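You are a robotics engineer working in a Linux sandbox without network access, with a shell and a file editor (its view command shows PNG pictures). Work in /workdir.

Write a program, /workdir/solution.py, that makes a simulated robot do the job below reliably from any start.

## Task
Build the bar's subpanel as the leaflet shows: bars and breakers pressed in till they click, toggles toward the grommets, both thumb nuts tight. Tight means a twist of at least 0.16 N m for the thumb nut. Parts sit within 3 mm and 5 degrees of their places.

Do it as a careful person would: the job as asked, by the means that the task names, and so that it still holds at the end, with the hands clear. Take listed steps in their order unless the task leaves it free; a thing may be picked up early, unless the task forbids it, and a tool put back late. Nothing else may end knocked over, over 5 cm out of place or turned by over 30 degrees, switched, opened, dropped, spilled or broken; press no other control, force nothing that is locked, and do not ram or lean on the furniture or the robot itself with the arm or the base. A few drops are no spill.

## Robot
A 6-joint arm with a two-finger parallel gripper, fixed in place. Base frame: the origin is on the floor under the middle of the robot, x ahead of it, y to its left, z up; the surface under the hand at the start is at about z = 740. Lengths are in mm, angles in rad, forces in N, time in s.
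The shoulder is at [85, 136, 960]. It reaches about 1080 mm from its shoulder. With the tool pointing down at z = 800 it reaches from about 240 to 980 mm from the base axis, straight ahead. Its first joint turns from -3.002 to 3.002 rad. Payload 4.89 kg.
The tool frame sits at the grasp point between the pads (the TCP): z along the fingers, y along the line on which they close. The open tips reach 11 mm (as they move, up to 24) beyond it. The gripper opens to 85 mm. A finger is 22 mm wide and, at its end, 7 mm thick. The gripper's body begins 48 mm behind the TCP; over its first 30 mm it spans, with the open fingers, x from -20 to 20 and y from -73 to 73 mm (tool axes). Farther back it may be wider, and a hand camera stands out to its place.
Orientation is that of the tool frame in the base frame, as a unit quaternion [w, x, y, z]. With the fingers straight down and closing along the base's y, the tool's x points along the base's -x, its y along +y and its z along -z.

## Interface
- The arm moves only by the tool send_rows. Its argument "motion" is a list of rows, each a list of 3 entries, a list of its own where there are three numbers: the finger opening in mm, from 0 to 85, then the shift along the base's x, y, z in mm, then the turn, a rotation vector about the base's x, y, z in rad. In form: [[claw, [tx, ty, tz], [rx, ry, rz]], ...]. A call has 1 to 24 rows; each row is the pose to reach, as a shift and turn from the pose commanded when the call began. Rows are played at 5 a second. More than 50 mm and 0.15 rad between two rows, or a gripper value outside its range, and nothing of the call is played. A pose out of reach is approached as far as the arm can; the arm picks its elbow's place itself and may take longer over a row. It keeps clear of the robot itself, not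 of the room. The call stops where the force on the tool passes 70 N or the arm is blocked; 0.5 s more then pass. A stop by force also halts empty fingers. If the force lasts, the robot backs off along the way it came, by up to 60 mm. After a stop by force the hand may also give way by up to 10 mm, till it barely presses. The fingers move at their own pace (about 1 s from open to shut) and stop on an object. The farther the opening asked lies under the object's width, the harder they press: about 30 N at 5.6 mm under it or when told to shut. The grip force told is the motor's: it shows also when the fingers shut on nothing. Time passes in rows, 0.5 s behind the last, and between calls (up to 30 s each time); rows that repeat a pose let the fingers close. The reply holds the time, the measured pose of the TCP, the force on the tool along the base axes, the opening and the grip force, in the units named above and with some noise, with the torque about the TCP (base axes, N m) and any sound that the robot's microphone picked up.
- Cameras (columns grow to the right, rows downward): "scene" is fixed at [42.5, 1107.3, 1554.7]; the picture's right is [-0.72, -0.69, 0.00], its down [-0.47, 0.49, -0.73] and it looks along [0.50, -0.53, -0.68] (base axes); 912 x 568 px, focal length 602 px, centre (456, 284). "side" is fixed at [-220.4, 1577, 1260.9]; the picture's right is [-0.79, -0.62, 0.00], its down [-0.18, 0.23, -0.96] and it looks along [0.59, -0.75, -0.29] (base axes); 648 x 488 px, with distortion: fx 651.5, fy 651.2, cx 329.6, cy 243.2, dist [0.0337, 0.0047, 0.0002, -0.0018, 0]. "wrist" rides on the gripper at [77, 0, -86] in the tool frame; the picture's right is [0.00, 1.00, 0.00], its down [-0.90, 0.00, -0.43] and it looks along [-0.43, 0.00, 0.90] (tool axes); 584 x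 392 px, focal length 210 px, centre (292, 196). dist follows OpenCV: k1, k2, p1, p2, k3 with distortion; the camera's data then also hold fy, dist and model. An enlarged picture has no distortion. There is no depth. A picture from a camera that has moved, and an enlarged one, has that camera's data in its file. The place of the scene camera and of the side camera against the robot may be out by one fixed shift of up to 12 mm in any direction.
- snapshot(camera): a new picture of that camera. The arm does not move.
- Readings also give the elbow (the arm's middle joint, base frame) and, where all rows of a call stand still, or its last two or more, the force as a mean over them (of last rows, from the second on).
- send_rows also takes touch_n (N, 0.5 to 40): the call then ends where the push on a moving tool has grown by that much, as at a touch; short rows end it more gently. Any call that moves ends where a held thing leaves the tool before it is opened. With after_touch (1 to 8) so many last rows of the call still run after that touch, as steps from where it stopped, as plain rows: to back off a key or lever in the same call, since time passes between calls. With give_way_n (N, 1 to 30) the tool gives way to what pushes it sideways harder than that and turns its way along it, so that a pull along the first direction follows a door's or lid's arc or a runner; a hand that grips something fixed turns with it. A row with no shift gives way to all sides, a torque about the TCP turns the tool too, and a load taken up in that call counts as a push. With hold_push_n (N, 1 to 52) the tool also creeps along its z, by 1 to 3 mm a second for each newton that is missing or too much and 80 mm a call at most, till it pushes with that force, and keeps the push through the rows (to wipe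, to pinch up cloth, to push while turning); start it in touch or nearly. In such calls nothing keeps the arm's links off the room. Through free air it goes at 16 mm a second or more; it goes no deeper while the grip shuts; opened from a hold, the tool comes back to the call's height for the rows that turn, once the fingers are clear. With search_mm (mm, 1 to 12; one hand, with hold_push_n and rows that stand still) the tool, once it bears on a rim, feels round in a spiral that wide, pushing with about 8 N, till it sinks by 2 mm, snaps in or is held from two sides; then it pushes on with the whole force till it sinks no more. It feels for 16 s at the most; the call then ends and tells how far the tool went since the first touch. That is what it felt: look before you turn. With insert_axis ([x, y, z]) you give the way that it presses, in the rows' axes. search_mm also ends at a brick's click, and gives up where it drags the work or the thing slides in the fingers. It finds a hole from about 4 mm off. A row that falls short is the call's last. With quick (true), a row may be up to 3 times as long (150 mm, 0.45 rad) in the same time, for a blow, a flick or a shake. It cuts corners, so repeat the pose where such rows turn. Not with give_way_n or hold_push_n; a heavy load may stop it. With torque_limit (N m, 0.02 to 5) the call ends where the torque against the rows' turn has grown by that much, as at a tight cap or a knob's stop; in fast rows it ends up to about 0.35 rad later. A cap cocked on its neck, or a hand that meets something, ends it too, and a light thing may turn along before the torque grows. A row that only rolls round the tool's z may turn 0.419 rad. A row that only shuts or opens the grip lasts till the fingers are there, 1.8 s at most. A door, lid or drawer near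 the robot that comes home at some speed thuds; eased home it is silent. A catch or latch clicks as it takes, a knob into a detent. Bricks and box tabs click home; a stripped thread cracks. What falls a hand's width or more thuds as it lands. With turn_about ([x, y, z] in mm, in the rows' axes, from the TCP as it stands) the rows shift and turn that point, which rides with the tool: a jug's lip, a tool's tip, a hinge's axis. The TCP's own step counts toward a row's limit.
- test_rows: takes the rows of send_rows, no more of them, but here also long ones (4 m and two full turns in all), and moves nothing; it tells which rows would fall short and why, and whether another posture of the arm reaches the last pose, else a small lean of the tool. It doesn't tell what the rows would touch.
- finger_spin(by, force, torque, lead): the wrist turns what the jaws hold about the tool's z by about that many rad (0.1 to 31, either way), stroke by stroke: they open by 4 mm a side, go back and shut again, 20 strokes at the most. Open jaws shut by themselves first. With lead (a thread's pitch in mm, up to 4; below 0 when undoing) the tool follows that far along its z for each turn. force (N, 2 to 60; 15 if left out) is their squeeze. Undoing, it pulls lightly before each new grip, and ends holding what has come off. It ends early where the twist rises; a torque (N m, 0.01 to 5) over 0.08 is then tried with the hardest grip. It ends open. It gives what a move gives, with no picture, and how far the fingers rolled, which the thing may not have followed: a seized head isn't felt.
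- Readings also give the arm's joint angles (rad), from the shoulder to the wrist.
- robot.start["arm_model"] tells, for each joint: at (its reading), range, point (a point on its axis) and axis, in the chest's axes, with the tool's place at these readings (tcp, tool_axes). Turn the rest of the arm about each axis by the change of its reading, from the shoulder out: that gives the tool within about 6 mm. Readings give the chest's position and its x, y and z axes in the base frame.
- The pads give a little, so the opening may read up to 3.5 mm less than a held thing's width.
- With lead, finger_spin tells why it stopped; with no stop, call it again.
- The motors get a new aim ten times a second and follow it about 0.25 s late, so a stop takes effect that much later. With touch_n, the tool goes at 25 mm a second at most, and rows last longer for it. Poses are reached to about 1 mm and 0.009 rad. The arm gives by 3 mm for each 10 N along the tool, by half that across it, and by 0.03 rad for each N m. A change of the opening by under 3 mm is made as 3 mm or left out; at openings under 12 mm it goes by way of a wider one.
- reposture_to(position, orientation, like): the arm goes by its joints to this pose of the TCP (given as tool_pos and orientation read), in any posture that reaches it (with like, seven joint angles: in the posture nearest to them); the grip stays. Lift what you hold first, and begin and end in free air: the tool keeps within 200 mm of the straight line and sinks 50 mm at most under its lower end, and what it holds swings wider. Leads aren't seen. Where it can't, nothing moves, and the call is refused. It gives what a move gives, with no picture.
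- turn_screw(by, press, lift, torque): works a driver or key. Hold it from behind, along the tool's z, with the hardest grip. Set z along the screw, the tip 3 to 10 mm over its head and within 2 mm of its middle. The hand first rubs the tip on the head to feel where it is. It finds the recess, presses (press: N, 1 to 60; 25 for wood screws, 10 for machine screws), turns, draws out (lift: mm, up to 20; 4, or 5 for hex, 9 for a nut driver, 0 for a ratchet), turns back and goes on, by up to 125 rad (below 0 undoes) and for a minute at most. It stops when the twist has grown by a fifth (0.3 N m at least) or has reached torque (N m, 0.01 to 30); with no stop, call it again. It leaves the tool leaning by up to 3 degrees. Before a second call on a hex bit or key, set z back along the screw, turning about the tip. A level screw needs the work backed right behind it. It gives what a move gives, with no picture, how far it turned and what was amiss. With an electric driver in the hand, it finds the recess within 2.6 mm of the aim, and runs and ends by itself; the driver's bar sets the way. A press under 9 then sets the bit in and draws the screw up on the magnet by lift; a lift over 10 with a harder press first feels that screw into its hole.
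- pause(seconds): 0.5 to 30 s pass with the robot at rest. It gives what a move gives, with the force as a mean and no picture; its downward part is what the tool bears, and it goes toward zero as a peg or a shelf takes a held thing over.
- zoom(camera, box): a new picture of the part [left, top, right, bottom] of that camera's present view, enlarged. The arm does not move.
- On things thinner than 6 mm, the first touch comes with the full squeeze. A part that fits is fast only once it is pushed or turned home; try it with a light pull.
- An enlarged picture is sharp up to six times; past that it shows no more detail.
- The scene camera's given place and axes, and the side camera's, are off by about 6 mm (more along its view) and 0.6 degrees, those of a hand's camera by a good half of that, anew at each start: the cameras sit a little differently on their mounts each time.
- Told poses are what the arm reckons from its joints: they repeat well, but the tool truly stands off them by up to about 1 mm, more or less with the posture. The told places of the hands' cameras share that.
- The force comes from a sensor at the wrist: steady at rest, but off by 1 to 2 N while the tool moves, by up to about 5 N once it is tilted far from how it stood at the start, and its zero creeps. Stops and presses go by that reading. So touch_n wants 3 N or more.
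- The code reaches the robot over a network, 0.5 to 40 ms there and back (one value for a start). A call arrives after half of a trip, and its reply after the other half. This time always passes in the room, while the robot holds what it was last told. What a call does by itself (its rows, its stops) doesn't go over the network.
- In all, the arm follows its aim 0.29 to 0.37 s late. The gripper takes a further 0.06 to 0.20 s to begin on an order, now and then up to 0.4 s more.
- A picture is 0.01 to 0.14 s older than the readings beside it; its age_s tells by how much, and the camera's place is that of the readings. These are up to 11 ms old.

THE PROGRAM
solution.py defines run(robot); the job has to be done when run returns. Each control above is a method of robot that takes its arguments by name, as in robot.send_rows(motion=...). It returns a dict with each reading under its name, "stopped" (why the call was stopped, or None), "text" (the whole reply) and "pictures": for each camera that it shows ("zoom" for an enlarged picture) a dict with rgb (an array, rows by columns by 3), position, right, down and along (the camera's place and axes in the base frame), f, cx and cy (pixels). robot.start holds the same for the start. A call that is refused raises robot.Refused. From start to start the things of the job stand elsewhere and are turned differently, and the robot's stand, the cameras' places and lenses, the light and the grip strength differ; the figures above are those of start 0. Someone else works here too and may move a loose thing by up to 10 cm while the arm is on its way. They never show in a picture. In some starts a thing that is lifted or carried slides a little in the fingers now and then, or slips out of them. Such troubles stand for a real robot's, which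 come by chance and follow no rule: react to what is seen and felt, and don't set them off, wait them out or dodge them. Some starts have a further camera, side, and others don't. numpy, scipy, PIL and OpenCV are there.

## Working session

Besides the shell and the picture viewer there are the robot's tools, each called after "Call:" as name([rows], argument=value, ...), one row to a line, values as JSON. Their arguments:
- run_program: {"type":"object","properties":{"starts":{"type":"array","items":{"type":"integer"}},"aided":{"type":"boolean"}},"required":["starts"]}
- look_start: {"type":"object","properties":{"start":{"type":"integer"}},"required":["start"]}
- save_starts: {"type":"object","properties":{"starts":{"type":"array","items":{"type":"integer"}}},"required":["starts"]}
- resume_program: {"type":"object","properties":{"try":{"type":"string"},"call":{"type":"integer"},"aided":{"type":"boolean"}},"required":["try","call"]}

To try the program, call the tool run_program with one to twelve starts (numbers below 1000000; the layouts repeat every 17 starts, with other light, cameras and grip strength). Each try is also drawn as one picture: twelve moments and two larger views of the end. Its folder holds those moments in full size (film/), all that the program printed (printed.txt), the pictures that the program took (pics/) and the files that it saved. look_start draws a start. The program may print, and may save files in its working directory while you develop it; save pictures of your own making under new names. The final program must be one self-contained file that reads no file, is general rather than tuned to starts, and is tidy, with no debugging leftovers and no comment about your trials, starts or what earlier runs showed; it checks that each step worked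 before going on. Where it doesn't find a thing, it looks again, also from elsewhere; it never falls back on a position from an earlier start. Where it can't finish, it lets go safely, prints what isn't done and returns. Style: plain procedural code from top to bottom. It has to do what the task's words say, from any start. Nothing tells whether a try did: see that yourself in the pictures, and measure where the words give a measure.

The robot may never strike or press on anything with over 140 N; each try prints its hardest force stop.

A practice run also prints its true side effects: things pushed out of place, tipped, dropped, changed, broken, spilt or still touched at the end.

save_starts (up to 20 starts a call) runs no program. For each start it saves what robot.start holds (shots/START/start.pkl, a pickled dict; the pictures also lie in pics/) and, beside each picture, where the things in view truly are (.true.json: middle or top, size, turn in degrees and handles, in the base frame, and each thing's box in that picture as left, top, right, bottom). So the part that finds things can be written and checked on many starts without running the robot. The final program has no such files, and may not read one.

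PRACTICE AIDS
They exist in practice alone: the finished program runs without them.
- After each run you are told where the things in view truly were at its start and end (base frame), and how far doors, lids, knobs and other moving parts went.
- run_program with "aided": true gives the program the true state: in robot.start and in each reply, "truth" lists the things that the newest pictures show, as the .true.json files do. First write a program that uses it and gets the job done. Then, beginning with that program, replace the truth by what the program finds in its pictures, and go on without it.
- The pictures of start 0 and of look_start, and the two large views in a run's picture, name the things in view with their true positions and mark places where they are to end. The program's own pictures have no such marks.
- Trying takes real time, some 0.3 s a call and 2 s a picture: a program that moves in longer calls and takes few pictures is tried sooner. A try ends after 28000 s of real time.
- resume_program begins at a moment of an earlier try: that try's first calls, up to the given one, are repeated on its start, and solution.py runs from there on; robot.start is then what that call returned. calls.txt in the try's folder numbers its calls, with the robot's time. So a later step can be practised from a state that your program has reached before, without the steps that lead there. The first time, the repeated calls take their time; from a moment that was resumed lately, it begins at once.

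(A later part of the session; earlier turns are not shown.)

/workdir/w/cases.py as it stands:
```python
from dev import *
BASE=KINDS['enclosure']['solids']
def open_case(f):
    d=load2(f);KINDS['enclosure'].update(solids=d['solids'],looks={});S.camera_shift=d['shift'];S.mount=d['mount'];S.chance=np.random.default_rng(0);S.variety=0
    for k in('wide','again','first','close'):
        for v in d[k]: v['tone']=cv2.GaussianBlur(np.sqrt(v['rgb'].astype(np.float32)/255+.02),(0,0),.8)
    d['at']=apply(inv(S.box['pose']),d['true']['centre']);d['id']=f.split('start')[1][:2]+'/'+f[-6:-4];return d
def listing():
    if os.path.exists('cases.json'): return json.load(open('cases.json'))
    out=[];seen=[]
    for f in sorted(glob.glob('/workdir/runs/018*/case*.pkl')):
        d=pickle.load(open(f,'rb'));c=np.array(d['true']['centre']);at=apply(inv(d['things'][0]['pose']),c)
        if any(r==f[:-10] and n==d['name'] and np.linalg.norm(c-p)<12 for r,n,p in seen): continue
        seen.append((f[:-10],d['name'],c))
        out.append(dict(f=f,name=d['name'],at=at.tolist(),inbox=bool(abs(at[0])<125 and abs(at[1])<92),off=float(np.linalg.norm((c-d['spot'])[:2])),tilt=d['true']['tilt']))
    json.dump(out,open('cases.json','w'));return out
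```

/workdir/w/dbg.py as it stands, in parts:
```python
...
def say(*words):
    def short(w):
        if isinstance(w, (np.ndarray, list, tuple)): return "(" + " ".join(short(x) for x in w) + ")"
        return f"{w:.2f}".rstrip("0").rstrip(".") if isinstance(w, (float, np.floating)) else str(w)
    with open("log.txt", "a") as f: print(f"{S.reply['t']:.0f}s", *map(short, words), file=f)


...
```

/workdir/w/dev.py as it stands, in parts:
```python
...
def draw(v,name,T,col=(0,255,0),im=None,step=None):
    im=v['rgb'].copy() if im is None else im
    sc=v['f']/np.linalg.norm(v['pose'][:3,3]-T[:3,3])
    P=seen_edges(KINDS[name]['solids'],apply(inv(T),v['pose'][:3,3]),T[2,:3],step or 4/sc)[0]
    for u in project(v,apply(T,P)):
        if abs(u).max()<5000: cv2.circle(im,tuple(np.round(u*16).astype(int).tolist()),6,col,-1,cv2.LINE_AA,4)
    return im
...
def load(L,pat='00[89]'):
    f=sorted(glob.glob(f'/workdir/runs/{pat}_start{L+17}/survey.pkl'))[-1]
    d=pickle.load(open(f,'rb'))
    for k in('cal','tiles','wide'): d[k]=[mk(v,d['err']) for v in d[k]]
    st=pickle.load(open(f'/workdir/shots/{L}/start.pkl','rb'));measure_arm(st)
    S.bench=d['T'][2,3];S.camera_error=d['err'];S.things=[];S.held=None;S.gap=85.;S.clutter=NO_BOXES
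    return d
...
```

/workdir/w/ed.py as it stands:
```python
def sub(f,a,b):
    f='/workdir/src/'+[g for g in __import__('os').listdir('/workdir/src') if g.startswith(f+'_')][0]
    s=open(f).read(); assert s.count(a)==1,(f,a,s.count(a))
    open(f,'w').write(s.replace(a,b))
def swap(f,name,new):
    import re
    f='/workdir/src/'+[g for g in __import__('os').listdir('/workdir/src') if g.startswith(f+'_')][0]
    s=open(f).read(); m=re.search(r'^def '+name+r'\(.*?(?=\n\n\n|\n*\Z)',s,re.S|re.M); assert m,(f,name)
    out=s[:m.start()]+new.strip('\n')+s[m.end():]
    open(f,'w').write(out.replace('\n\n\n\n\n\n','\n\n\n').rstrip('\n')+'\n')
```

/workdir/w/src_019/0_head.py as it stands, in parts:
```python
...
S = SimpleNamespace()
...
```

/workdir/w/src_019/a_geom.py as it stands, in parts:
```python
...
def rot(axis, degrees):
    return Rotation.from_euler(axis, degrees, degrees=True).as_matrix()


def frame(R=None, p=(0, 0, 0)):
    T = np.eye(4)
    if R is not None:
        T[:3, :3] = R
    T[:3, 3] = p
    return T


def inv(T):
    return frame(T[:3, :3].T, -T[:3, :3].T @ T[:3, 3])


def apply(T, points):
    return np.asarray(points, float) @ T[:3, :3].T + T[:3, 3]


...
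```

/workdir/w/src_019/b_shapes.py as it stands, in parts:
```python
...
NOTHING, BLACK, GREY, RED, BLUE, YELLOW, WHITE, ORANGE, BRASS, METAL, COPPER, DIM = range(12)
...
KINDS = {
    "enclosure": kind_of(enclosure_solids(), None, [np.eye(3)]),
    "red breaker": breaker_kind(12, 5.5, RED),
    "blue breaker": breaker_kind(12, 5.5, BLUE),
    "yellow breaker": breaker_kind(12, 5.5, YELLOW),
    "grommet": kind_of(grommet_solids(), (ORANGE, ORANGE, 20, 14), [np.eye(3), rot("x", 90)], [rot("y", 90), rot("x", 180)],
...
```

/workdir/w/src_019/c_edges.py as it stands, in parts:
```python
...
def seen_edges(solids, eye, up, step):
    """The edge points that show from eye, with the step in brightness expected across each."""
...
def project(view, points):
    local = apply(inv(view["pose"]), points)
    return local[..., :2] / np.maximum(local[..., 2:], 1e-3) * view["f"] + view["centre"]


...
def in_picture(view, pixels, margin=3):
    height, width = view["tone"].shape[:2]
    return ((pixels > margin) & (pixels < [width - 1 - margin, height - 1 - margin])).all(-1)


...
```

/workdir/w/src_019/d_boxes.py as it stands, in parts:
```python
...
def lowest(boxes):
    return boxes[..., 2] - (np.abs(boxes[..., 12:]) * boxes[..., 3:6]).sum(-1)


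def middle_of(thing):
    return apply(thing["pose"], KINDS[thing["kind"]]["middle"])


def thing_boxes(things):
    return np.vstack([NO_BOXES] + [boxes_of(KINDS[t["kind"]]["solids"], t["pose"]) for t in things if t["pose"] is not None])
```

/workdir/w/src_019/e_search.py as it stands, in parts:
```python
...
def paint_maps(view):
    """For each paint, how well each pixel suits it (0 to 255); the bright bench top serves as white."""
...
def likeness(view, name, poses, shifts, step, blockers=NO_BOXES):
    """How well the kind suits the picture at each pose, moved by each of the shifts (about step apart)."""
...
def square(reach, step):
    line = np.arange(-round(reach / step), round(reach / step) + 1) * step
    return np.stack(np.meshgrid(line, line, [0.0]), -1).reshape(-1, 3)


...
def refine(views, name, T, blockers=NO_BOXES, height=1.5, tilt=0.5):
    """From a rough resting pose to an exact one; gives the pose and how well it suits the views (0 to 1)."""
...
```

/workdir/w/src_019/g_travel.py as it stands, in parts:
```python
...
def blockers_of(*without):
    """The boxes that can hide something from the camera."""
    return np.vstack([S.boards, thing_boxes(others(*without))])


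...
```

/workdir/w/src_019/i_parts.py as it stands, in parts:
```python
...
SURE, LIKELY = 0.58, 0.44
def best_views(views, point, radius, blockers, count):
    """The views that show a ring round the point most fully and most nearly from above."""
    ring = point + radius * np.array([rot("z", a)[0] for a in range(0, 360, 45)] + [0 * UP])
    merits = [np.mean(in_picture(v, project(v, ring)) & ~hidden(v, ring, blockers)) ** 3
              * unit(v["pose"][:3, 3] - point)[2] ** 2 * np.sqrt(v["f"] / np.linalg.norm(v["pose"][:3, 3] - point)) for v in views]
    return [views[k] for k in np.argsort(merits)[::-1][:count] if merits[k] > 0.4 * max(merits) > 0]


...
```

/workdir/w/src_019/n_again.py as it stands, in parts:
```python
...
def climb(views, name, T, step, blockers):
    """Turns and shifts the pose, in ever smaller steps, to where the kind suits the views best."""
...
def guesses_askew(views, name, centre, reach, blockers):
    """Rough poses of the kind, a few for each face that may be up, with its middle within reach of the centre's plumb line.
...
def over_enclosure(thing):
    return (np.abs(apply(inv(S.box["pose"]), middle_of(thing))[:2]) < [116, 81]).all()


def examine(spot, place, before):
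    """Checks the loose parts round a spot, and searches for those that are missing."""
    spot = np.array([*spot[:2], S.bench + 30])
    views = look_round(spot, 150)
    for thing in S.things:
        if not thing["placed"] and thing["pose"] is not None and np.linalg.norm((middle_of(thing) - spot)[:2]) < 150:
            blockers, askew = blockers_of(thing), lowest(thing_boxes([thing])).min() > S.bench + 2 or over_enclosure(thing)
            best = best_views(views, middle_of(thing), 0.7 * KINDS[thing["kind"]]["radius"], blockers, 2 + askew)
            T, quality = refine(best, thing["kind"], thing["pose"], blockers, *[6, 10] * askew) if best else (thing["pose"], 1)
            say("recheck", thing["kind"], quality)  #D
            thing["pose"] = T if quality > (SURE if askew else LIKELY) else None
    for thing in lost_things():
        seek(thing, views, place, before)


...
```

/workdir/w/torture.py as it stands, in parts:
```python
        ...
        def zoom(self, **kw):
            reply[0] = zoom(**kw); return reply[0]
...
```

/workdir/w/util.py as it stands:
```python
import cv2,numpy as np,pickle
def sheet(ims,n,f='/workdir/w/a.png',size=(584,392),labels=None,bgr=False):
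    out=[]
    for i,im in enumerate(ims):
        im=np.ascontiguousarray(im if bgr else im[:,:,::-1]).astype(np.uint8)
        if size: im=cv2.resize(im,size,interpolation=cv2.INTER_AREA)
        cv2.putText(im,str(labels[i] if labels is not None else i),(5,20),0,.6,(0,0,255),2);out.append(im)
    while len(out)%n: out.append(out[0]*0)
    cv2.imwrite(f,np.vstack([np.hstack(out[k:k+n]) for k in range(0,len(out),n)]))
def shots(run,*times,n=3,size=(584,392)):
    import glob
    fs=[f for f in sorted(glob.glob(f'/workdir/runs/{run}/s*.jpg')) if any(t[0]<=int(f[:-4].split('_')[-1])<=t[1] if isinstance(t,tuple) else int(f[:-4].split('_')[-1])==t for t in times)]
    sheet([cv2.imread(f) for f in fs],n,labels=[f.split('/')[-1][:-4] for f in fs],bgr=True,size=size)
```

Call:
run_program(starts=[73,85,88,92,95,97,98,99])

```text
start 73: the program crashed; ended at 215 s after 131 calls; force stops 0; side effects: none; picture: runs/021_start73/film.png
truly, at the start (base frame, mm): cable grommet middle [824.0, -303.0, 755.0], turned 27.0 degrees; cable grommet middle [629.0, -351.0, 755.0], turned 98.0 degrees; subpanel cover middle [974.0, -453.0, 762.0], turned 104.0 degrees; main breaker middle [461.0, -430.0, 765.0], turned 25.0 degrees; red breaker middle [359.0, -343.0, 752.0], turned -107.0 degrees; blue breaker middle [567.0, -586.0, 752.0], turned -153.0 degrees; yellow breaker middle [421.0, -671.0, 752.0], turned 143.0 degrees; blue breaker middle [719.0, -331.0, 774.0], turned 14.0 degrees; red breaker middle [437.0, -539.0, 774.0], turned -163.0 degrees; neutral bar middle [557.0, -411.0, 746.0], turned 76.0 degrees; ground bar middle [664.0, -397.0, 746.0], turned 172.0 degrees; thumb nut middle [785.0, -406.0, 751.0], turned -119.0 degrees; thumb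 nut middle [612.0, -305.0, 751.0], turned 177.0 degrees
truly, at the end (base frame, mm): cable grommet middle [824.0, -303.0, 755.0], turned 27.0 degrees; cable grommet middle [629.0, -351.0, 755.0], turned 98.0 degrees; subpanel cover middle [974.0, -453.0, 762.0], turned 104.0 degrees; main breaker middle [461.0, -430.0, 765.0], turned 25.0 degrees; red breaker middle [359.0, -343.0, 752.0], turned -107.0 degrees; blue breaker middle [567.0, -586.0, 752.0], turned -153.0 degrees; yellow breaker middle [421.0, -671.0, 752.0], turned 143.0 degrees; blue breaker middle [719.0, -331.0, 774.0], turned 14.0 degrees; red breaker middle [437.0, -539.0, 774.0], turned -163.0 degrees; neutral bar middle [557.0, -411.0, 746.0], turned 76.0 degrees; ground bar middle [664.0, -397.0, 746.0], turned 172.0 degrees; thumb nut middle [785.0, -406.0, 751.0], turned -119.0 degrees; thumb nut middle [612.0, -305.0, 751.0], turned 177.0 degrees; subpanel leaflet middle [733.0, -750.0, 873.0], turned 180.0 degrees; black plug middle [267.0, -370.0, 746.0], turned -180.0 degrees
Traceback (most recent call last):
  File "solution.py", line 2312, in run
    do_step(name, place)
    ~~~~~~~^^^^^^^^^^^^^
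  File "solution.py", line 2272, in do_step
    look_again(S.spot, place, before)
    ~~~~~~~~~~^^^^^^^^^^^^^^^^^^^^^^^
  File "solution.py", line 2200, in look_again
    examine(spot, place, before)
    ~~~~~~~^^^^^^^^^^^^^^^^^^^^^
  File "solution.py", line 2191, in examine
    T, quality = refine(best, thing["kind"], thing["pose"], blockers, *[6, 10] * askew) if best else (thing["pose"], 1)
                                                                       ~~~~~~~~^~~~~~~
TypeError: can't multiply sequence by non-int of type 'numpy.bool'

start 85: the program crashed; ended at 604 s after 340 calls; force stops 0; side effects: none; picture: runs/021_start85/film.png
truly, at the start (base frame, mm): cable grommet middle [437.0, 711.0, 755.0], turned 111.0 degrees; cable grommet middle [481.0, 475.0, 755.0], turned -57.0 degrees; subpanel cover middle [514.0, 906.0, 762.0], turned -3.0 degrees; main breaker middle [634.0, 387.0, 765.0], turned 79.0 degrees; red breaker middle [428.0, 559.0, 752.0], turned 60.0 degrees; blue breaker middle [425.0, 314.0, 752.0], turned -123.0 degrees; yellow breaker middle [526.0, 361.0, 752.0], turned 114.0 degrees; blue breaker middle [414.0, 426.0, 752.0], turned 95.0 degrees; red breaker middle [660.0, 442.0, 752.0], turned -99.0 degrees; neutral bar middle [533.0, 493.0, 746.0], turned 106.0 degrees; ground bar middle [529.0, 781.0, 746.0], turned 153.0 degrees; thumb nut middle [487.0, 716.0, 751.0], turned 40.0 degrees; thumb nut middle [748.0, 407.0, 751.0], turned -96.0 degrees; black plug middle [470.0, 167.0, 746.0], turned -90.0 degrees; yellow plug middle [505.0, 87.0, 746.0], turned -90.0 degrees
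truly, at the end (base frame, mm): cable grommet middle [556.0, 445.0, 748.0], turned -41.0 degrees; cable grommet middle [481.0, 475.0, 755.0], turned -57.0 degrees; subpanel cover middle [514.0, 906.0, 762.0], turned -3.0 degrees; main breaker middle [615.0, 689.0, 786.0], turned -90.0 degrees; red breaker middle [612.0, 577.0, 772.0], turned 0.0 degrees; blue breaker middle [425.0, 314.0, 752.0], turned -123.0 degrees; yellow breaker middle [526.0, 361.0, 752.0], turned 114.0 degrees; blue breaker middle [414.0, 426.0, 752.0], turned 95.0 degrees; red breaker middle [660.0, 442.0, 752.0], turned -99.0 degrees; neutral bar middle [675.0, 675.0, 783.0], turned 90.0 degrees; ground bar middle [675.0, 575.0, 783.0], turned 90.0 degrees; thumb nut middle [487.0, 716.0, 751.0], turned 40.0 degrees; thumb nut middle [748.0, 407.0, 751.0], turned -96.0 degrees; subpanel leaflet middle [827.0, 658.0, 873.0], turned -89.0 degrees; cover rest middle [514.0, 906.0, 746.0], turned -93.0 degrees
Traceback (most recent call last):
  File "solution.py", line 2312, in run
    do_step(name, place)
    ~~~~~~~^^^^^^^^^^^^^
  File "solution.py", line 2272, in do_step
    look_again(S.spot, place, before)
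    ~~~~~~~~~~^^^^^^^^^^^^^^^^^^^^^^^
  File "solution.py", line 2200, in look_again
    examine(spot, place, before)
    ~~~~~~~^^^^^^^^^^^^^^^^^^^^^
  File "solution.py", line 2191, in examine
    T, quality = refine(best, thing["kind"], thing["pose"], blockers, *[6, 10] * askew) if best else (thing["pose"], 1)
                                                                       ~~~~~~~~^~~~~~~
TypeError: can't multiply sequence by non-int of type 'numpy.bool'

start 88: the program crashed; ended at 342 s after 206 calls; force stops 0; side effects: none; picture: runs/021_start88/film.png
truly, at the start (base frame, mm): cable grommet middle [594.0, -623.0, 755.0], turned 27.0 degrees; cable grommet middle [424.0, -512.0, 755.0], turned -25.0 degrees; subpanel cover middle [927.0, -404.0, 762.0], turned 84.0 degrees; main breaker middle [267.0, -335.0, 765.0], turned -169.0 degrees; red breaker middle [345.0, -414.0, 752.0], turned 47.0 degrees; blue breaker middle [468.0, -585.0, 752.0], turned -164.0 degrees; yellow breaker middle [316.0, -582.0, 752.0], turned 39.0 degrees; blue breaker middle [470.0, -367.0, 752.0], turned -159.0 degrees; red breaker middle [273.0, -475.0, 752.0], turned -144.0 degrees; neutral bar middle [766.0, -375.0, 746.0], turned 157.0 degrees; ground bar middle [693.0, -383.0, 746.0], turned -161.0 degrees; thumb nut middle [377.0, -302.0, 751.0], turned -90.0 degrees; thumb nut middle [478.0, -501.0, 752.0], turned -35.0 degrees
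truly, at the end (base frame, mm): cable grommet middle [594.0, -623.0, 755.0], turned 27.0 degrees; cable grommet middle [424.0, -512.0, 755.0], turned -25.0 degrees; subpanel cover middle [927.0, -404.0, 762.0], turned 84.0 degrees; main breaker middle [267.0, -335.0, 765.0], turned -169.0 degrees; red breaker middle [345.0, -414.0, 752.0], turned 47.0 degrees; blue breaker middle [468.0, -585.0, 752.0], turned -164.0 degrees; yellow breaker middle [316.0, -582.0, 752.0], turned 39.0 degrees; blue breaker middle [470.0, -367.0, 752.0], turned -159.0 degrees; red breaker middle [273.0, -475.0, 752.0], turned -144.0 degrees; neutral bar middle [675.0, -575.0, 783.0], turned 0.0 degrees; ground bar middle [649.0, -447.0, 754.0], turned 0.0 degrees; thumb nut middle [377.0, -302.0, 751.0], turned -90.0 degrees; thumb nut middle [478.0, -501.0, 752.0], turned -35.0 degrees; subpanel leaflet middle [625.0, -749.0, 873.0], turned 180.0 degrees; cover rest middle [910.0, -435.0, 746.0], turned -180.0 degrees
Traceback (most recent call last):
  File "solution.py", line 2312, in run
    do_step(name, place)
    ~~~~~~~^^^^^^^^^^^^^
  File "solution.py", line 2272, in do_step
    look_again(S.spot, place, before)
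    ~~~~~~~~~~^^^^^^^^^^^^^^^^^^^^^^^
  File "solution.py", line 2200, in look_again
    examine(spot, place, before)
    ~~~~~~~^^^^^^^^^^^^^^^^^^^^^
  File "solution.py", line 2191, in examine
    T, quality = refine(best, thing["kind"], thing["pose"], blockers, *[6, 10] * askew) if best else (thing["pose"], 1)
                                                                       ~~~~~~~~^~~~~~~
TypeError: can't multiply sequence by non-int of type 'numpy.bool'

start 92: the program ran to its end; ended at 2109 s after 858 calls; force stops 0; side effects: none; picture: runs/021_start92/film.png
truly, at the start (base frame, mm): cable grommet middle [425.0, 423.0, 755.0], turned -141.0 degrees; cable grommet middle [336.0, 408.0, 755.0], turned 25.0 degrees; subpanel cover middle [392.0, 864.0, 762.0], turned 176.0 degrees; main breaker middle [504.0, 275.0, 765.0], turned 38.0 degrees; red breaker middle [625.0, 482.0, 774.0], turned -4.0 degrees; blue breaker middle [378.0, 203.0, 752.0], turned 96.0 degrees; yellow breaker middle [535.0, 409.0, 774.0], turned 95.0 degrees; blue breaker middle [314.0, 617.0, 752.0], turned -21.0 degrees; red breaker middle [321.0, 316.0, 752.0], turned -88.0 degrees; neutral bar middle [409.0, 633.0, 746.0], turned 36.0 degrees; ground bar middle [367.0, 508.0, 746.0], turned 131.0 degrees; thumb nut middle [611.0, 333.0, 751.0], turned -171.0 degrees; thumb nut middle [409.0, 363.0, 751.0], turned 54.0 degrees
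truly, at the end (base frame, mm): cable grommet middle [437.0, 524.0, 781.0], turned -90.0 degrees; cable grommet middle [437.0, 625.0, 781.0], turned -89.0 degrees; subpanel cover middle [514.0, 575.0, 806.0], turned 90.0 degrees; main breaker middle [515.0, 639.0, 786.0], turned -90.0 degrees; red breaker middle [515.0, 600.0, 786.0], turned -90.0 degrees; blue breaker middle [515.0, 575.0, 786.0], turned -90.0 degrees; yellow breaker middle [515.0, 550.0, 786.0], turned -90.0 degrees; blue breaker middle [515.0, 524.0, 786.0], turned -90.0 degrees; red breaker middle [515.0, 499.0, 786.0], turned -90.0 degrees; neutral bar middle [575.0, 625.0, 783.0], turned 90.0 degrees; ground bar middle [575.0, 525.0, 783.0], turned 90.0 degrees; thumb nut middle [515.0, 473.0, 815.0], turned -123.0 degrees; thumb nut middle [515.0, 677.0, 815.0], turned 10.0 degrees; subpanel leaflet middle [749.0, 575.0, 873.0], turned -90.0 degrees; green plug middle [602.0, 127.0, 746.0], turned -90.0 degrees; black plug middle [370.0, 117.0, 746.0], turned -90.0 degrees
The subpanel is built.

start 95: the program crashed; ended at 434 s after 262 calls; force stops 0; side effects: none; picture: runs/021_start95/film.png
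truly, at the start (base frame, mm): cable grommet middle [834.0, -558.0, 755.0], turned -52.0 degrees; cable grommet middle [608.0, -321.0, 755.0], turned -164.0 degrees; subpanel cover middle [952.0, -470.0, 762.0], turned -86.0 degrees; main breaker middle [523.0, -362.0, 765.0], turned -38.0 degrees; red breaker middle [535.0, -466.0, 774.0], turned -3.0 degrees; blue breaker middle [355.0, -455.0, 752.0], turned 25.0 degrees; yellow breaker middle [463.0, -555.0, 752.0], turned -109.0 degrees; blue breaker middle [400.0, -726.0, 752.0], turned -81.0 degrees; red breaker middle [328.0, -340.0, 752.0], turned 146.0 degrees; neutral bar middle [420.0, -389.0, 746.0], turned -84.0 degrees; ground bar middle [635.0, -403.0, 746.0], turned -42.0 degrees; thumb nut middle [783.0, -308.0, 751.0], turned -73.0 degrees; thumb nut middle [751.0, -394.0, 751.0], turned 176.0 degrees; black plug middle [217.0, -370.0, 746.0], turned 180.0 degrees
truly, at the end (base frame, mm): cable grommet middle [834.0, -558.0, 755.0], turned -52.0 degrees; cable grommet middle [608.0, -321.0, 755.0], turned -164.0 degrees; subpanel cover middle [952.0, -470.0, 762.0], turned -86.0 degrees; main breaker middle [470.0, -347.0, 765.0], turned -34.0 degrees; red breaker middle [535.0, -466.0, 774.0], turned -3.0 degrees; blue breaker middle [355.0, -455.0, 752.0], turned 25.0 degrees; yellow breaker middle [463.0, -555.0, 752.0], turned -109.0 degrees; blue breaker middle [400.0, -726.0, 752.0], turned -81.0 degrees; red breaker middle [328.0, -340.0, 752.0], turned 146.0 degrees; neutral bar middle [725.0, -575.0, 783.0], turned -180.0 degrees; ground bar middle [645.0, -548.0, 765.0], turned 0.0 degrees; thumb nut middle [783.0, -308.0, 751.0], turned -73.0 degrees; thumb nut middle [751.0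, -394.0, 751.0], turned 176.0 degrees; subpanel leaflet middle [700.0, -742.0, 873.0], turned -177.0 degrees; cover rest middle [952.0, -470.0, 746.0], turned -176.0 degrees
Traceback (most recent call last):
  File "solution.py", line 2312, in run
    do_step(name, place)
    ~~~~~~~^^^^^^^^^^^^^
  File "solution.py", line 2272, in do_step
    look_again(S.spot, place, before)
    ~~~~~~~~~~^^^^^^^^^^^^^^^^^^^^^^^
  File "solution.py", line 2200, in look_again
    examine(spot, place, before)
    ~~~~~~~^^^^^^^^^^^^^^^^^^^^^
  File "solution.py", line 2191, in examine
    T, quality = refine(best, thing["kind"], thing["pose"], blockers, *[6, 10] * askew) if best else (thing["pose"], 1)
                                                                       ~~~~~~~~^~~~~~~
TypeError: can't multiply sequence by non-int of type 'numpy.bool'

start 97: the program crashed; ended at 521 s after 293 calls; force stops 0; side effects: none; picture: runs/021_start97/film.png
truly, at the start (base frame, mm): cable grommet middle [701.0, -398.0, 755.0], turned 46.0 degrees; cable grommet middle [710.0, -237.0, 755.0], turned -158.0 degrees; subpanel cover middle [419.0, -556.0, 762.0], turned 127.0 degrees; main breaker middle [805.0, -335.0, 765.0], turned -104.0 degrees; red breaker middle [927.0, -142.0, 752.0], turned 162.0 degrees; blue breaker middle [641.0, -175.0, 752.0], turned -105.0 degrees; yellow breaker middle [788.0, -29.0, 752.0], turned -12.0 degrees; blue breaker middle [786.0, -178.0, 752.0], turned 120.0 degrees; red breaker middle [688.0, -107.0, 752.0], turned -136.0 degrees; neutral bar middle [864.0, -229.0, 746.0], turned 67.0 degrees; ground bar middle [750.0, -381.0, 746.0], turned 120.0 degrees; thumb nut middle [710.0, -474.0, 751.0], turned -107.0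 degrees; thumb nut middle [435.0, -383.0, 751.0], turned -11.0 degrees; subpanel leaflet middle [408.0, -160.0, 873.0], turned 45.0 degrees
truly, at the end (base frame, mm): cable grommet middle [701.0, -398.0, 755.0], turned 46.0 degrees; cable grommet middle [710.0, -237.0, 755.0], turned -158.0 degrees; subpanel cover middle [419.0, -556.0, 762.0], turned 127.0 degrees; main breaker middle [807.0, -211.0, 774.0], turned -105.0 degrees; red breaker middle [927.0, -142.0, 752.0], turned 162.0 degrees; blue breaker middle [641.0, -175.0, 752.0], turned -105.0 degrees; yellow breaker middle [788.0, -29.0, 752.0], turned -12.0 degrees; blue breaker middle [632.0, -480.0, 752.0], turned -34.0 degrees; red breaker middle [688.0, -107.0, 752.0], turned -136.0 degrees; neutral bar middle [495.0, -318.0, 783.0], turned -135.0 degrees; ground bar middle [566.0, -247.0, 783.0], turned 45.0 degrees; thumb nut middle [710.0, -474.0, 751.0], turned -107.0 degrees; thumb nut middle [435.0, -383.0, 751.0], turned -11.0 degrees; black plug middle [999.0, -104.0, 746.0], turned 45.0 degrees; green plug middle [828.0, 53.0, 746.0], turned 45.0 degrees; yellow plug middle [1031.0, -22.0, 746.0], turned 45.0 degrees
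Traceback (most recent call last):
  File "solution.py", line 2312, in run
    do_step(name, place)
    ~~~~~~~^^^^^^^^^^^^^
  File "solution.py", line 2272, in do_step
    look_again(S.spot, place, before)
    ~~~~~~~~~~^^^^^^^^^^^^^^^^^^^^^^^
  File "solution.py", line 2200, in look_again
    examine(spot, place, before)
    ~~~~~~~^^^^^^^^^^^^^^^^^^^^^
  File "solution.py", line 2191, in examine
    T, quality = refine(best, thing["kind"], thing["pose"], blockers, *[6, 10] * askew) if best else (thing["pose"], 1)
                                                                       ~~~~~~~~^~~~~~~
TypeError: can't multiply sequence by non-int of type 'numpy.bool'

start 98: the program crashed; ended at 251 s after 154 calls; force stops 0; side effects: none; picture: runs/021_start98/film.png
truly, at the start (base frame, mm): cable grommet middle [619.0, 775.0, 755.0], turned -17.0 degrees; cable grommet middle [428.0, 479.0, 755.0], turned 98.0 degrees; subpanel cover middle [604.0, 893.0, 762.0], turned 5.0 degrees; main breaker middle [448.0, 554.0, 765.0], turned -165.0 degrees; red breaker middle [464.0, 341.0, 752.0], turned -61.0 degrees; blue breaker middle [728.0, 275.0, 752.0], turned 116.0 degrees; yellow breaker middle [482.0, 259.0, 752.0], turned -74.0 degrees; blue breaker middle [421.0, 411.0, 752.0], turned 126.0 degrees; red breaker middle [682.0, 399.0, 752.0], turned 116.0 degrees; neutral bar middle [481.0, 691.0, 746.0], turned 48.0 degrees; ground bar middle [484.0, 746.0, 746.0], turned -6.0 degrees; thumb nut middle [547.0, 466.0, 751.0], turned 152.0 degrees; thumb nut middle [574.0, 365.0, 751.0], turned -172.0 degrees
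truly, at the end (base frame, mm): cable grommet middle [619.0, 775.0, 755.0], turned -17.0 degrees; cable grommet middle [428.0, 479.0, 755.0], turned 98.0 degrees; subpanel cover middle [604.0, 893.0, 762.0], turned 5.0 degrees; main breaker middle [448.0, 554.0, 765.0], turned -165.0 degrees; red breaker middle [464.0, 341.0, 752.0], turned -61.0 degrees; blue breaker middle [728.0, 275.0, 752.0], turned 116.0 degrees; yellow breaker middle [482.0, 259.0, 752.0], turned -74.0 degrees; blue breaker middle [421.0, 411.0, 752.0], turned 126.0 degrees; red breaker middle [682.0, 399.0, 752.0], turned 116.0 degrees; neutral bar middle [646.0, 540.0, 767.0], turned -103.0 degrees; ground bar middle [484.0, 746.0, 746.0], turned -6.0 degrees; thumb nut middle [547.0, 466.0, 751.0], turned 152.0 degrees; thumb nut middle [574.0, 365.0, 751.0], turned -172.0 degrees; subpanel leaflet middle [845.0, 589.0, 873.0], turned -91.0 degrees; cover rest middle [604.0, 893.0, 746.0], turned -85.0 degrees
Traceback (most recent call last):
  File "solution.py", line 2312, in run
    do_step(name, place)
    ~~~~~~~^^^^^^^^^^^^^
  File "solution.py", line 2272, in do_step
    look_again(S.spot, place, before)
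    ~~~~~~~~~~^^^^^^^^^^^^^^^^^^^^^^^
  File "solution.py", line 2200, in look_again
    examine(spot, place, before)
    ~~~~~~~^^^^^^^^^^^^^^^^^^^^^
  File "solution.py", line 2191, in examine
    T, quality = refine(best, thing["kind"], thing["pose"], blockers, *[6, 10] * askew) if best else (thing["pose"], 1)
                                                                       ~~~~~~~~^~~~~~~
TypeError: can't multiply sequence by non-int of type 'numpy.bool'

start 99: the program crashed; ended at 446 s after 267 calls; force stops 0; side effects: none; picture: runs/021_start99/film.png
truly, at the start (base frame, mm): cable grommet middle [593.0, 270.0, 755.0], turned -164.0 degrees; cable grommet middle [747.0, 161.0, 755.0], turned 148.0 degrees; subpanel cover middle [755.0, 638.0, 762.0], turned -17.0 degrees; main breaker middle [655.0, 152.0, 765.0], turned -57.0 degrees; red breaker middle [1003.0, 51.0, 752.0], turned -158.0 degrees; blue breaker middle [840.0, 188.0, 774.0], turned -68.0 degrees; yellow breaker middle [882.0, 14.0, 752.0], turned 169.0 degrees; blue breaker middle [744.0, 41.0, 752.0], turned 91.0 degrees; red breaker middle [895.0, 98.0, 752.0], turned -23.0 degrees; neutral bar middle [607.0, 473.0, 746.0], turned -49.0 degrees; ground bar middle [703.0, 473.0, 746.0], turned -151.0 degrees; thumb nut middle [614.0, 369.0, 751.0], turned 178.0 degrees; thumb nut middle [672.0, 287.0, 751.0], turned -58.0 degrees; black plug middle [670.0, -83.0, 746.0], turned -90.0 degrees
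truly, at the end (base frame, mm): cable grommet middle [593.0, 270.0, 755.0], turned -164.0 degrees; cable grommet middle [747.0, 161.0, 755.0], turned 148.0 degrees; subpanel cover middle [755.0, 638.0, 762.0], turned -17.0 degrees; main breaker middle [641.0, 197.0, 774.0], turned -138.0 degrees; red breaker middle [1003.0, 51.0, 752.0], turned -158.0 degrees; blue breaker middle [840.0, 188.0, 774.0], turned -68.0 degrees; yellow breaker middle [882.0, 14.0, 752.0], turned 169.0 degrees; blue breaker middle [744.0, 41.0, 752.0], turned 91.0 degrees; red breaker middle [895.0, 98.0, 752.0], turned -23.0 degrees; neutral bar middle [875.0, 425.0, 783.0], turned -90.0 degrees; ground bar middle [875.0, 325.0, 783.0], turned -90.0 degrees; thumb nut middle [614.0, 369.0, 751.0], turned 178.0 degrees; thumb nut middle [672.0, 287.0, 751.0], turned -58.0 degrees; black plug middle [670.0, -83.0, 746.0], turned -90.0 degrees
Traceback (most recent call last):
  File "solution.py", line 2312, in run
    do_step(name, place)
    ~~~~~~~^^^^^^^^^^^^^
  File "solution.py", line 2272, in do_step
    look_again(S.spot, place, before)
    ~~~~~~~~~~^^^^^^^^^^^^^^^^^^^^^^^
  File "solution.py", line 2200, in look_again
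    examine(spot, place, before)
    ~~~~~~~^^^^^^^^^^^^^^^^^^^^^
  File "solution.py", line 2191, in examine
    T, quality = refine(best, thing["kind"], thing["pose"], blockers, *[6, 10] * askew) if best else (thing["pose"], 1)
                                                                       ~~~~~~~~^~~~~~~
TypeError: can't multiply sequence by non-int of type 'numpy.bool'
```

```bash
cd /workdir/w; cat > e4.py <<'E'
from ed import *
sub('n','''            blockers, askew = blockers_of(thing), lowest(thing_boxes([thing])).min() > S.bench + 2 or over_enclosure(thing)
            best = best_views(views, middle_of(thing), 0.7 * KINDS[thing["kind"]]["radius"], blockers, 2 + askew)
            T, quality = refine(best, thing["kind"], thing["pose"], blockers, *[6, 10] * askew) if best else (thing["pose"], 1)
            say("recheck", thing["kind"], quality)  #D
            thing["pose"] = T if quality > (SURE if askew else LIKELY) else None
''','''            recheck(thing, views)
''')
sub('n','''def examine(spot''','''def recheck(thing, views):
    """Fits a loose part anew; one that no longer suits the views counts as missing."""
    blockers = blockers_of(thing)
    height, tilt, least = (6, 10, SURE) if over_enclosure(thing) else (1.5, 0.5, LIKELY)
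    views = best_views(views, middle_of(thing), 0.7 * KINDS[thing["kind"]]["radius"], blockers, 2)
    if views:
        T, quality = refine(views, thing["kind"], thing["pose"], blockers, height, tilt)
        say("recheck", thing["kind"], quality)  #D
        thing["pose"] = T if quality > least else None


def examine(spot''')
E
python3 e4.py; cat o0.txt | tail -n +22; grep -E "DROP|TROUBLE|seek|changed|closely|recheck|narrow|TWIN|aside|DECL|END" ../runs/021_start92/log.txt | cut -c1-210; grep -E "TROUBLE|DROP|found cover|found bar" ../runs/021_start{73,85,88,95,97,98,99}/log.txt | cut -c14-170
```

```text
80/06 red breaker [ 53. -41.  32.] 59 0.66 0 w43 lean15 room4.6 down 1s
80/07 blue breaker [ 16. -50.  43.] 140 0.67 0 w72 lean19 room9.1 down 2s
80/08 yellow breaker [ 54. -11.  28.] 98 0.68 0 narrow w58 lean29 room4.2 down 5s
80/11 red breaker [ 61. -60.  47.] 123 0.65 0 narrow w58 lean34 room5.4 down 6s
80/14 grommet [ 77. -58.  20.] 90 0.71 0 narrow w29 lean0 room2.2 down 15s
80/16 cover [-90. -36.  84.] 18 0.72 1 w7 lean18 room10.8 place 2s
80/18 thumb nut [-75.  58.  75.] 180 0.79 1 w18 lean45 room10.0 down 4s
80/20 thumb nut sits
81/02 bar [-40.  18.  25.] 118 0.77 1 narrow w54 lean17 room4.0 down 5s
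81/05 bar [-45. -58.  12.] 180 0.77 0 narrow w54 lean13 room3.9 down 7s
81/06 bar [86. 24. 38.] 138 0.73 1 narrow w13 lean12 room4.2 down 6s
81/08 main breaker [ 49. -49.  52.] 124 0.69 1 w58 lean34 room5.1 down 2s
81/09 red breaker NOT FOUND 0.3577071031304466
81/11 blue breaker [110.  36.  90.] 0 0.74 0 w43 lean0 room15.0 place 0s
81/13 yellow breaker [ 78. -36.  45.] 169 0.67 1 w24 lean12 room4.0 down 1s
81/15 blue breaker [ 73. -32.  55.] 78 0.64 1 w24 lean33 room6.1 down 1s
81/17 thumb nut [70.  7. 87.] 0 0.8 0 w24 lean8 room15.0 place 0s
84/01 bar [ 31. -65.   9.] 90 0.73 1 narrow w54 lean13 room4.0 down 3s
84/02 bar [ 35. -13.  17.] 90 0.7 1 w54 lean7 room3.2 down 2s
84/03 main breaker NOT FOUND 0.2874665760152769
84/05 red breaker [ 54. -22.  32.] 93 0.65 0 w72 lean4 room4.9 down 2s
peak MB 259 cpu 1112
159s closely 7 (0.2 0 -0.1 0 -0 -0) (-0.3 -0.9 -1.53 -0 -0.03 -0.03) (-0.5 -2.26 -1.14 -0.17 -0.01 -0.01)
264s DROP bar (-95.17 -32.76 108.4)
270s TROUBLE the bar slipped out of the fingers (482.4 669.7 892.3) (-95.31 -32.13 152.65) gap 0 None
295s seek bar ((0.42 (-10.31 -54.3 26.64)))
310s changed (((-23.7 -61.62) 0.59) ((-167.55 213.67) 0.08) ((-137.07 114.82) 0.07) ((-71.07 115.15) 0.06))
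332s closely bar (-23.7 -61.62 40) ((0.66 (-28.01 -57.12 10.85) 94.81) (0.64 (-28.02 -56.96 10.68) 93.47))
375s take bar 53.6 0.73 (0.5 0.2 -0 -0 0.1 -0.1) lean 11.94 narrow
1046s DROP blue breaker (1.42 -51 123.7)
1051s TROUBLE the blue breaker slipped out of the fingers (462.9 568.9 925.2) (5.59 -51.14 185.54) gap 0 None
1075s seek blue breaker ()
1082s changed (((10.79 -58.45) 0.64) ((-98.73 -54.49) 0.15))
1104s closely blue breaker (10.79 -58.45 40) ((0.7 (-0.4 -58.35 100.5) 21.86) (0.7 (-0.4 -58.35 100.51) 21.86))
2109s END 13 MB 490 cpu 164.95
tart73/log.txt:125s found cover (0.57)
tart73/log.txt:160s found bar (0.72 0.47 0.51 0.46)
tart73/log.txt:192s TROUBLE the bar is not where it was (555.3 -410.5 833) (170.31 -103.61 92.12) gap 65.2 None
tart85/log.txt:81s found cover (0.62 0.43)
tart85/log.txt:112s found bar (0.63 0.61)
tart85/log.txt:576s DROP red breaker (-12.24 -44.08 123.7)
tart85/log.txt:581s TROUBLE the red breaker slipped out of the fingers (570.5 631.8 926.4) (-8.29 -44.83 186.47) gap 0 None
tart88/log.txt:82s found cover (0.6)
tart88/log.txt:130s found bar (0.61 0.7 0.57 0.43)
tart88/log.txt:314s DROP bar (6.82 -56.28 83.39)
tart88/log.txt:319s TROUBLE the bar slipped out of the fingers (617.2 -458.9 868.5) (7.15 -55.36 129.16) gap 0 None
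tart95/log.txt:81s found cover (0.7)
tart95/log.txt:81s found bar (0.72 0.71)
tart95/log.txt:179s DROP bar (47.02 87.38 83.39)
tart95/log.txt:184s TROUBLE the bar slipped out of the fingers (627.1 -602.2 868) (47.5 86.67 127.49) gap 0 None
tart95/log.txt:401s DROP bar (37.01 32.97 83.4)
tart95/log.txt:407s TROUBLE the bar slipped out of the fingers (637.7 -549 869.1) (37 33.45 128.6) gap 0 None
tart97/log.txt:86s found cover (0.66)
tart97/log.txt:86s found bar (0.62 0.62 0.47 0.47)
tart97/log.txt:496s TROUBLE the main breaker slipped out of the fingers (795.7 -222.4 897.4) (230.22 -85.03 156.43) gap 0 stopped in row 5: the held thing le
tart98/log.txt:76s found cover (0.62)
tart98/log.txt:76s found bar (0.67 0.64)
tart98/log.txt:222s DROP bar (78.34 47.94 108.38)
tart98/log.txt:227s TROUBLE the bar slipped out of the fingers (662 549.8 892.7) (74.33 48.02 153.62) gap 0 None
tart99/log.txt:83s found cover (0.63)
tart99/log.txt:83s found bar (0.7 0.66)
tart99/log.txt:418s TROUBLE the main breaker slipped out of the fingers (647.2 194.4 881) (180.84 -167.09 140.95) gap 28.5 stopped in row 6: the held thing l
```

```bash
cd /workdir/w; tail -12 ../runs/021_start73/log.txt | cut -c1-150; python3 -c "
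from util import *
import glob
fs=sorted(glob.glob('/workdir/runs/021_start73/pics/*zoom.png'))[-3:]
sheet([cv2.imread(f) for f in sorted(glob.glob('/workdir/runs/021_start73/s*.jpg'))[-1:]+fs],2,bgr=True)"
cat > t30.py <<'E'
from cases import *
for i in ['68/01','75/08','81/09','84/03','78/12'][int(sys.argv[1])::2]:
    f=f'/workdir/runs/018_start{i[:2]}/case{i[3:]}.pkl';d=open_case(f);name=d['name'];kind=KINDS[name];B=blockers_of();step = np.clip(kind["radius"] / 7, 3.5, 12);V=d['close']
    c=np.array(d['true']['centre'])
    for rep in range(2):
        G=guesses_askew(V,name,c,.25*kind['radius'],B)
        near=sorted([(int(np.linalg.norm(apply(T,kind['middle'])-c)+abs(np.degrees(np.arccos(T[2,2]))-d['true']['tilt'])),k) for k,T in enumerate(G)])[:3]
        out=[]
        for e,k in near:
            C=climb(V,name,G[k],step,B);T,q=refine(V,name,C,B,6,10)
            out.append([(int(np.linalg.norm(apply(X,kind['middle'])-c)),int(np.degrees(np.arccos(X[2,2])))) for X in (G[k],C,T)]+[round(float(q),2)])
        print(i,name,d['true']['tilt'],out,flush=True)
E
(OMP_NUM_THREADS=1 python3 t30.py 0 > o0.txt 2>&1 & OMP_NUM_THREADS=1 python3 t30.py 1 > o1.txt 2>&1; wait); cat o0.txt o1.txt
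```

```text
136s closer thumb nut 0.53 0.67
139s closer thumb nut 0.39 0.43
143s closer thumb nut 0.37 0.26
143s found thumb nut (0.61 0.67 0.43 0.26)
150s closer bar 0.57 0.72
154s closer bar 0.46 0.47
158s closer bar 0.41 0.51
160s closer bar 0.37 0.46
160s found bar (0.72 0.47 0.51 0.46)
177s closely 7 (-0.1 0 0.5 -0 0 0) (2.76 -1.07 3.61 -0 0.1 -0.01) (4.13 -2.59 3.8 -0.19 -0.07 -0.09)
192s take bar 53.6 0.52 (0.1 0.1 -0 -0 -0 -0.1) lean 0.11 
192s TROUBLE the bar is not where it was (555.3 -410.5 833) (170.31 -103.61 92.12) gap 65.2 None
68/01 bar 121 [[(19, 134), (15, 131), (15, 133), 0.35], [(21, 134), (17, 133), (16, 138), 0.34], [(27, 131), (25, 135), (25, 139), 0.29]]
68/01 bar 121 [[(12, 109), (20, 106), (20, 104), 0.35], [(21, 116), (17, 130), (17, 132), 0.39], [(21, 126), (19, 133), (18, 131), 0.4]]
81/09 red breaker 17 [[(12, 18), (11, 24), (12, 23), 0.38], [(9, 10), (11, 23), (13, 24), 0.41], [(8, 28), (9, 18), (8, 20), 0.4]]
81/09 red breaker 17 [[(4, 18), (12, 26), (12, 27), 0.41], [(17, 18), (11, 26), (13, 28), 0.36], [(18, 0), (2, 14), (1, 17), 0.63]]
78/12 blue breaker 64 [[(2, 53), (1, 66), (1, 64), 0.49], [(2, 42), (12, 67), (11, 73), 0.38], [(4, 89), (19, 91), (17, 90), 0.39]]
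78/12 blue breaker 64 [[(4, 76), (4, 78), (2, 71), 0.48], [(2, 45), (0, 60), (1, 64), 0.61], [(26, 63), (25, 71), (21, 70), 0.38]]
peak MB 194 cpu 36
75/08 main breaker 162 [[(4, 169), (7, 157), (10, 154), 0.33], [(11, 151), (3, 158), (0, 162), 0.59], [(8, 147), (9, 149), (7, 153), 0.43]]
75/08 main breaker 162 [[(14, 155), (1, 160), (0, 162), 0.59], [(14, 169), (5, 170), (1, 170), 0.34], [(4, 180), (2, 158), (0, 162), 0.58]]
84/03 main breaker 90 [[(26, 101), (21, 137), (22, 136), 0.3], [(22, 112), (35, 135), (29, 134), 0.23], [(26, 109), (21, 134), (24, 132), 0.3]]
84/03 main breaker 90 [[(21, 107), (31, 131), (32, 127), 0.24], [(26, 103), (20, 137), (21, 135), 0.3], [(26, 109), (33, 123), (31, 123), 0.24]]
peak MB 188 cpu 23
```

View /workdir/w/a.png

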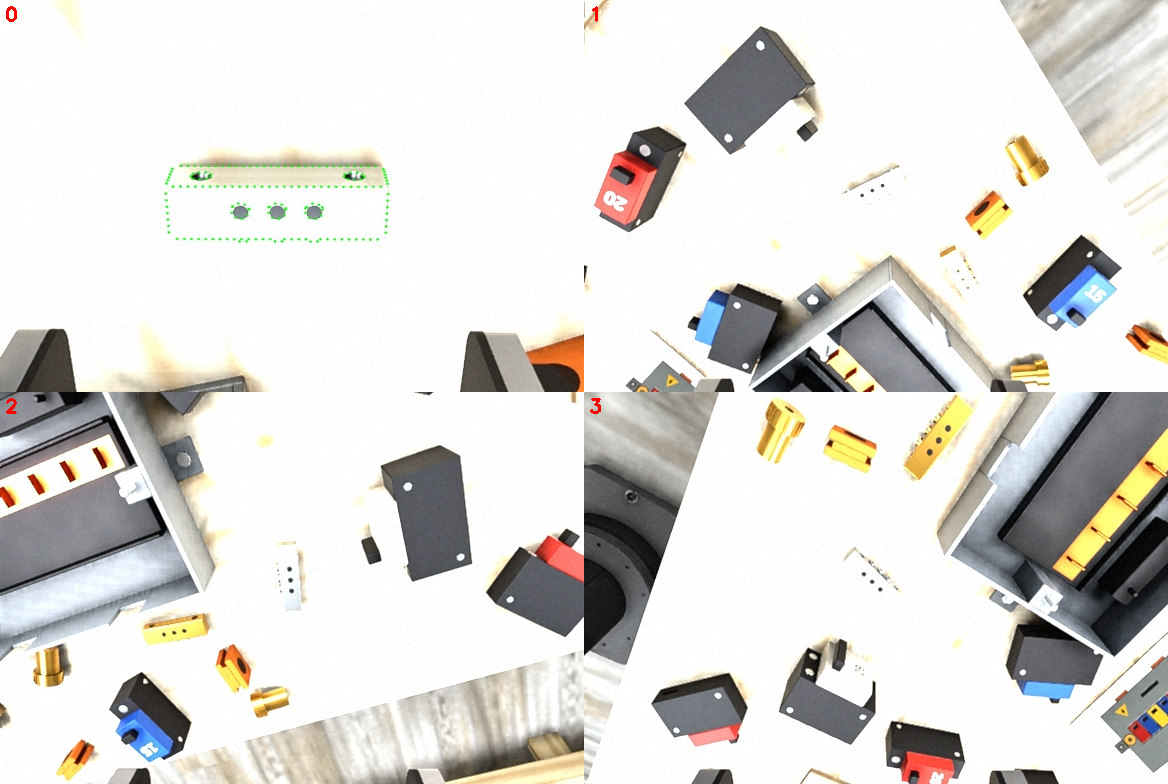

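```bash
cd /workdir/w; cat > t31.py <<'E'
from cases import *
_fm=feature_maps
MODE=sys.argv[2]
def novel(view):
    known=np.ones(view['tone'].shape[:2],np.float32)
    for t in S.things:
        if t['pose'] is not None:
            P=seen_edges(KINDS[t['kind']]['solids'],apply(inv(t['pose']),view['pose'][:3,3]),t['pose'][2,:3],1.0)[0]
            u=project(view,apply(t['pose'],P));u=np.rint(u[in_picture(view,u,0)]).astype(int);known[u[:,1],u[:,0]]=0
    return dict({k:v for k,v in view.items() if isinstance(k,str)},fresh=cv2.erode(known,np.ones((7,7))))
def feature_maps(view,shrink):
    if 'fresh' not in view or shrink<2: return _fm(view,shrink)
    if shrink not in view:
        red=lambda im:cv2.resize(im,None,fx=1/shrink,fy=1/shrink,interpolation=cv2.INTER_AREA)
        fine=_fm(view,1.0);k=int(shrink*float(sys.argv[3]))|1
        E=[cv2.GaussianBlur(red(cv2.dilate((e*view['fresh']).astype(np.uint8),cv2.getStructuringElement(cv2.MORPH_ELLIPSE,(k,k)))),(0,0),.5) for e in fine[12:]]
        view[shrink]=np.stack([red(m) for m in fine[:12]]+E)
    return view[shrink]
rng=np.random.default_rng(1)
for i in ['68/01','75/08','81/09','84/03','78/12','68/04','80/05','75/16','78/28','68/13','84/01','78/31'][int(sys.argv[1])::2]:
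    f=f'/workdir/runs/018_start{i[:2]}/case{i[3:]}.pkl';d=open_case(f);name=d['name'];kind=KINDS[name];B=blockers_of();step = np.clip(kind["radius"] / 7, 3.5, 12);V=d['close']
    W=[novel(v) for v in V] if MODE=='n' else V
    c=np.array(d['true']['centre']);out=[]
    for rep in range(2):
        a=rng.uniform(0,7);t=c+np.array([np.cos(a),np.sin(a),0])*kind['radius']*(.35 if 'breaker' in name else .15);t[2]=S.bench+40
        F=[refine(V,name,climb(W,name,T,step,B),B,6,10) for T in guesses_askew(W,name,t,.55*kind['radius']+6,B)]
        good=[round(float(q),2) for T,q in F if np.linalg.norm(apply(T,kind['middle'])-c)<3]
        out.append((sorted(good)[::-1][:4],round(float(max(q for T,q in F)),2)))
    print(i,name,out,flush=True)
E
(OMP_NUM_THREADS=1 python3 t31.py 0 n 1.0 > o0.txt 2>&1 & OMP_NUM_THREADS=1 python3 t31.py 1 n 1.0 > o1.txt 2>&1; wait); cat o0.txt o1.txt
```

```text
68/01 bar [([], 0.42), ([], 0.41)]
81/09 red breaker [([], 0.42), ([], 0.42)]
78/12 blue breaker [([0.61, 0.49, 0.4], 0.61), ([0.61, 0.4], 0.61)]
80/05 main breaker [([0.64, 0.64, 0.64], 0.64), ([], 0.43)]
78/28 blue breaker [([0.72, 0.72, 0.72, 0.72], 0.72), ([0.73, 0.72, 0.72, 0.72], 0.73)]
84/01 bar [([0.63, 0.63, 0.54], 0.63), ([0.73, 0.73, 0.73, 0.72], 0.73)]
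peak MB 269 cpu 308
75/08 main breaker [([0.6, 0.59], 0.6), ([0.6, 0.59, 0.58], 0.6)]
84/03 main breaker [([], 0.34), ([], 0.36)]
68/04 main breaker [([0.54], 0.54), ([0.65, 0.54, 0.54], 0.65)]
75/16 red breaker [([0.61, 0.61, 0.6, 0.6], 0.61), ([0.61, 0.6, 0.6, 0.6], 0.61)]
68/13 yellow breaker [([0.73, 0.73, 0.65, 0.65], 0.73), ([0.73, 0.73, 0.65, 0.65], 0.73)]
78/31 red breaker [([0.68, 0.68, 0.6, 0.34], 0.68), ([0.68, 0.68, 0.68, 0.34], 0.68)]
peak MB 325 cpu 305
```

```bash
cd /workdir/w; sed -n '1,/^rng=/p' t31.py > t32.py; cat >> t32.py <<'E'
ims=[]
for i in ['68/01','81/09','84/03']:
    f=f'/workdir/runs/018_start{i[:2]}/case{i[3:]}.pkl';d=open_case(f);name=d['name'];kind=KINDS[name];B=blockers_of();step = np.clip(kind["radius"] / 7, 3.5, 12);V=d['close']
    W=[novel(v) for v in V];c=np.array(d['true']['centre'])
    if i=='84/03':
        T,q=max((refine(V,name,frame(rot('z',a)@rot('y',s),c)@frame(None,-kind['middle']),B,6,10) for a in range(0,360,15) for s in(90,-90)),key=lambda f:f[1]);print(q,apply(T,kind['middle'])-c);pickle.dump(T,open('true_84_03.pkl','wb'))
    T=pickle.load(open(f'true_{i[:2]}_{i[3:]}.pkl','rb'))
    t=c.copy();t[2]=S.bench+40
    G=guesses_askew(W,name,t,.25*kind['radius'],B)
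    sc=lambda T,st=step,W=W:[likeness(v,name,[T],square(st,st),st,B).max().round(2).item() for v in W]
    print(i,sc(T),sc(T,step/2),sorted([(np.mean(sc(X)).round(2).item(),np.mean(sc(X,step/2)).round(2).item(),int(np.degrees(np.arccos(X[2,2])))) for X in G])[::-1][:12])
    v=W[0];m=feature_maps(v,8.0);P=paint_maps(v)
    ims+=[draw(v,name,T),np.dstack([m[12:].max(0)]*3),np.dstack([P[BLACK],P[kind['solids'][1,7].astype(int)],P[METAL]])]
sheet(ims,3,size=(438,294))
E
OMP_NUM_THREADS=1 python3 t32.py 0 n 1.0
```

```text
68/01 [0.33, 0.59, 0.29] [0.32, 0.66, 0.35] [(0.49, 0.43, 89), (0.48, 0.41, 89), (0.47, 0.42, 89), (0.47, 0.41, 82), (0.45, 0.41, 91), (0.45, 0.4, 67), (0.45, 0.4, 36), (0.45, 0.39, 95), (0.45, 0.38, 72), (0.44, 0.41, 147), (0.44, 0.41, 51), (0.44, 0.4, 89)]
81/09 [0.43, 0.37, 0.45] [0.49, 0.43, 0.48] [(0.45, 0.38, 24), (0.43, 0.44, 24), (0.43, 0.39, 137), (0.43, 0.37, 58), (0.42, 0.42, 10), (0.42, 0.41, 0), (0.42, 0.4, 161), (0.42, 0.39, 143), (0.42, 0.39, 67), (0.41, 0.4, 61), (0.41, 0.39, 137), (0.41, 0.39, 89)]
0.6108065530803203 [0.08 0.24 0.43]
84/03 [0.4, 0.4, 0.39] [0.43, 0.45, 0.39] [(0.46, 0.42, 147), (0.45, 0.43, 151), (0.45, 0.42, 180), (0.45, 0.41, 169), (0.45, 0.4, 134), (0.45, 0.37, 180), (0.42, 0.39, 128), (0.42, 0.37, 134), (0.42, 0.35, 128), (0.41, 0.36, 121), (0.41, 0.35, 134), (0.41, 0.35, 109)]
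peak MB 244 cpu 20
```

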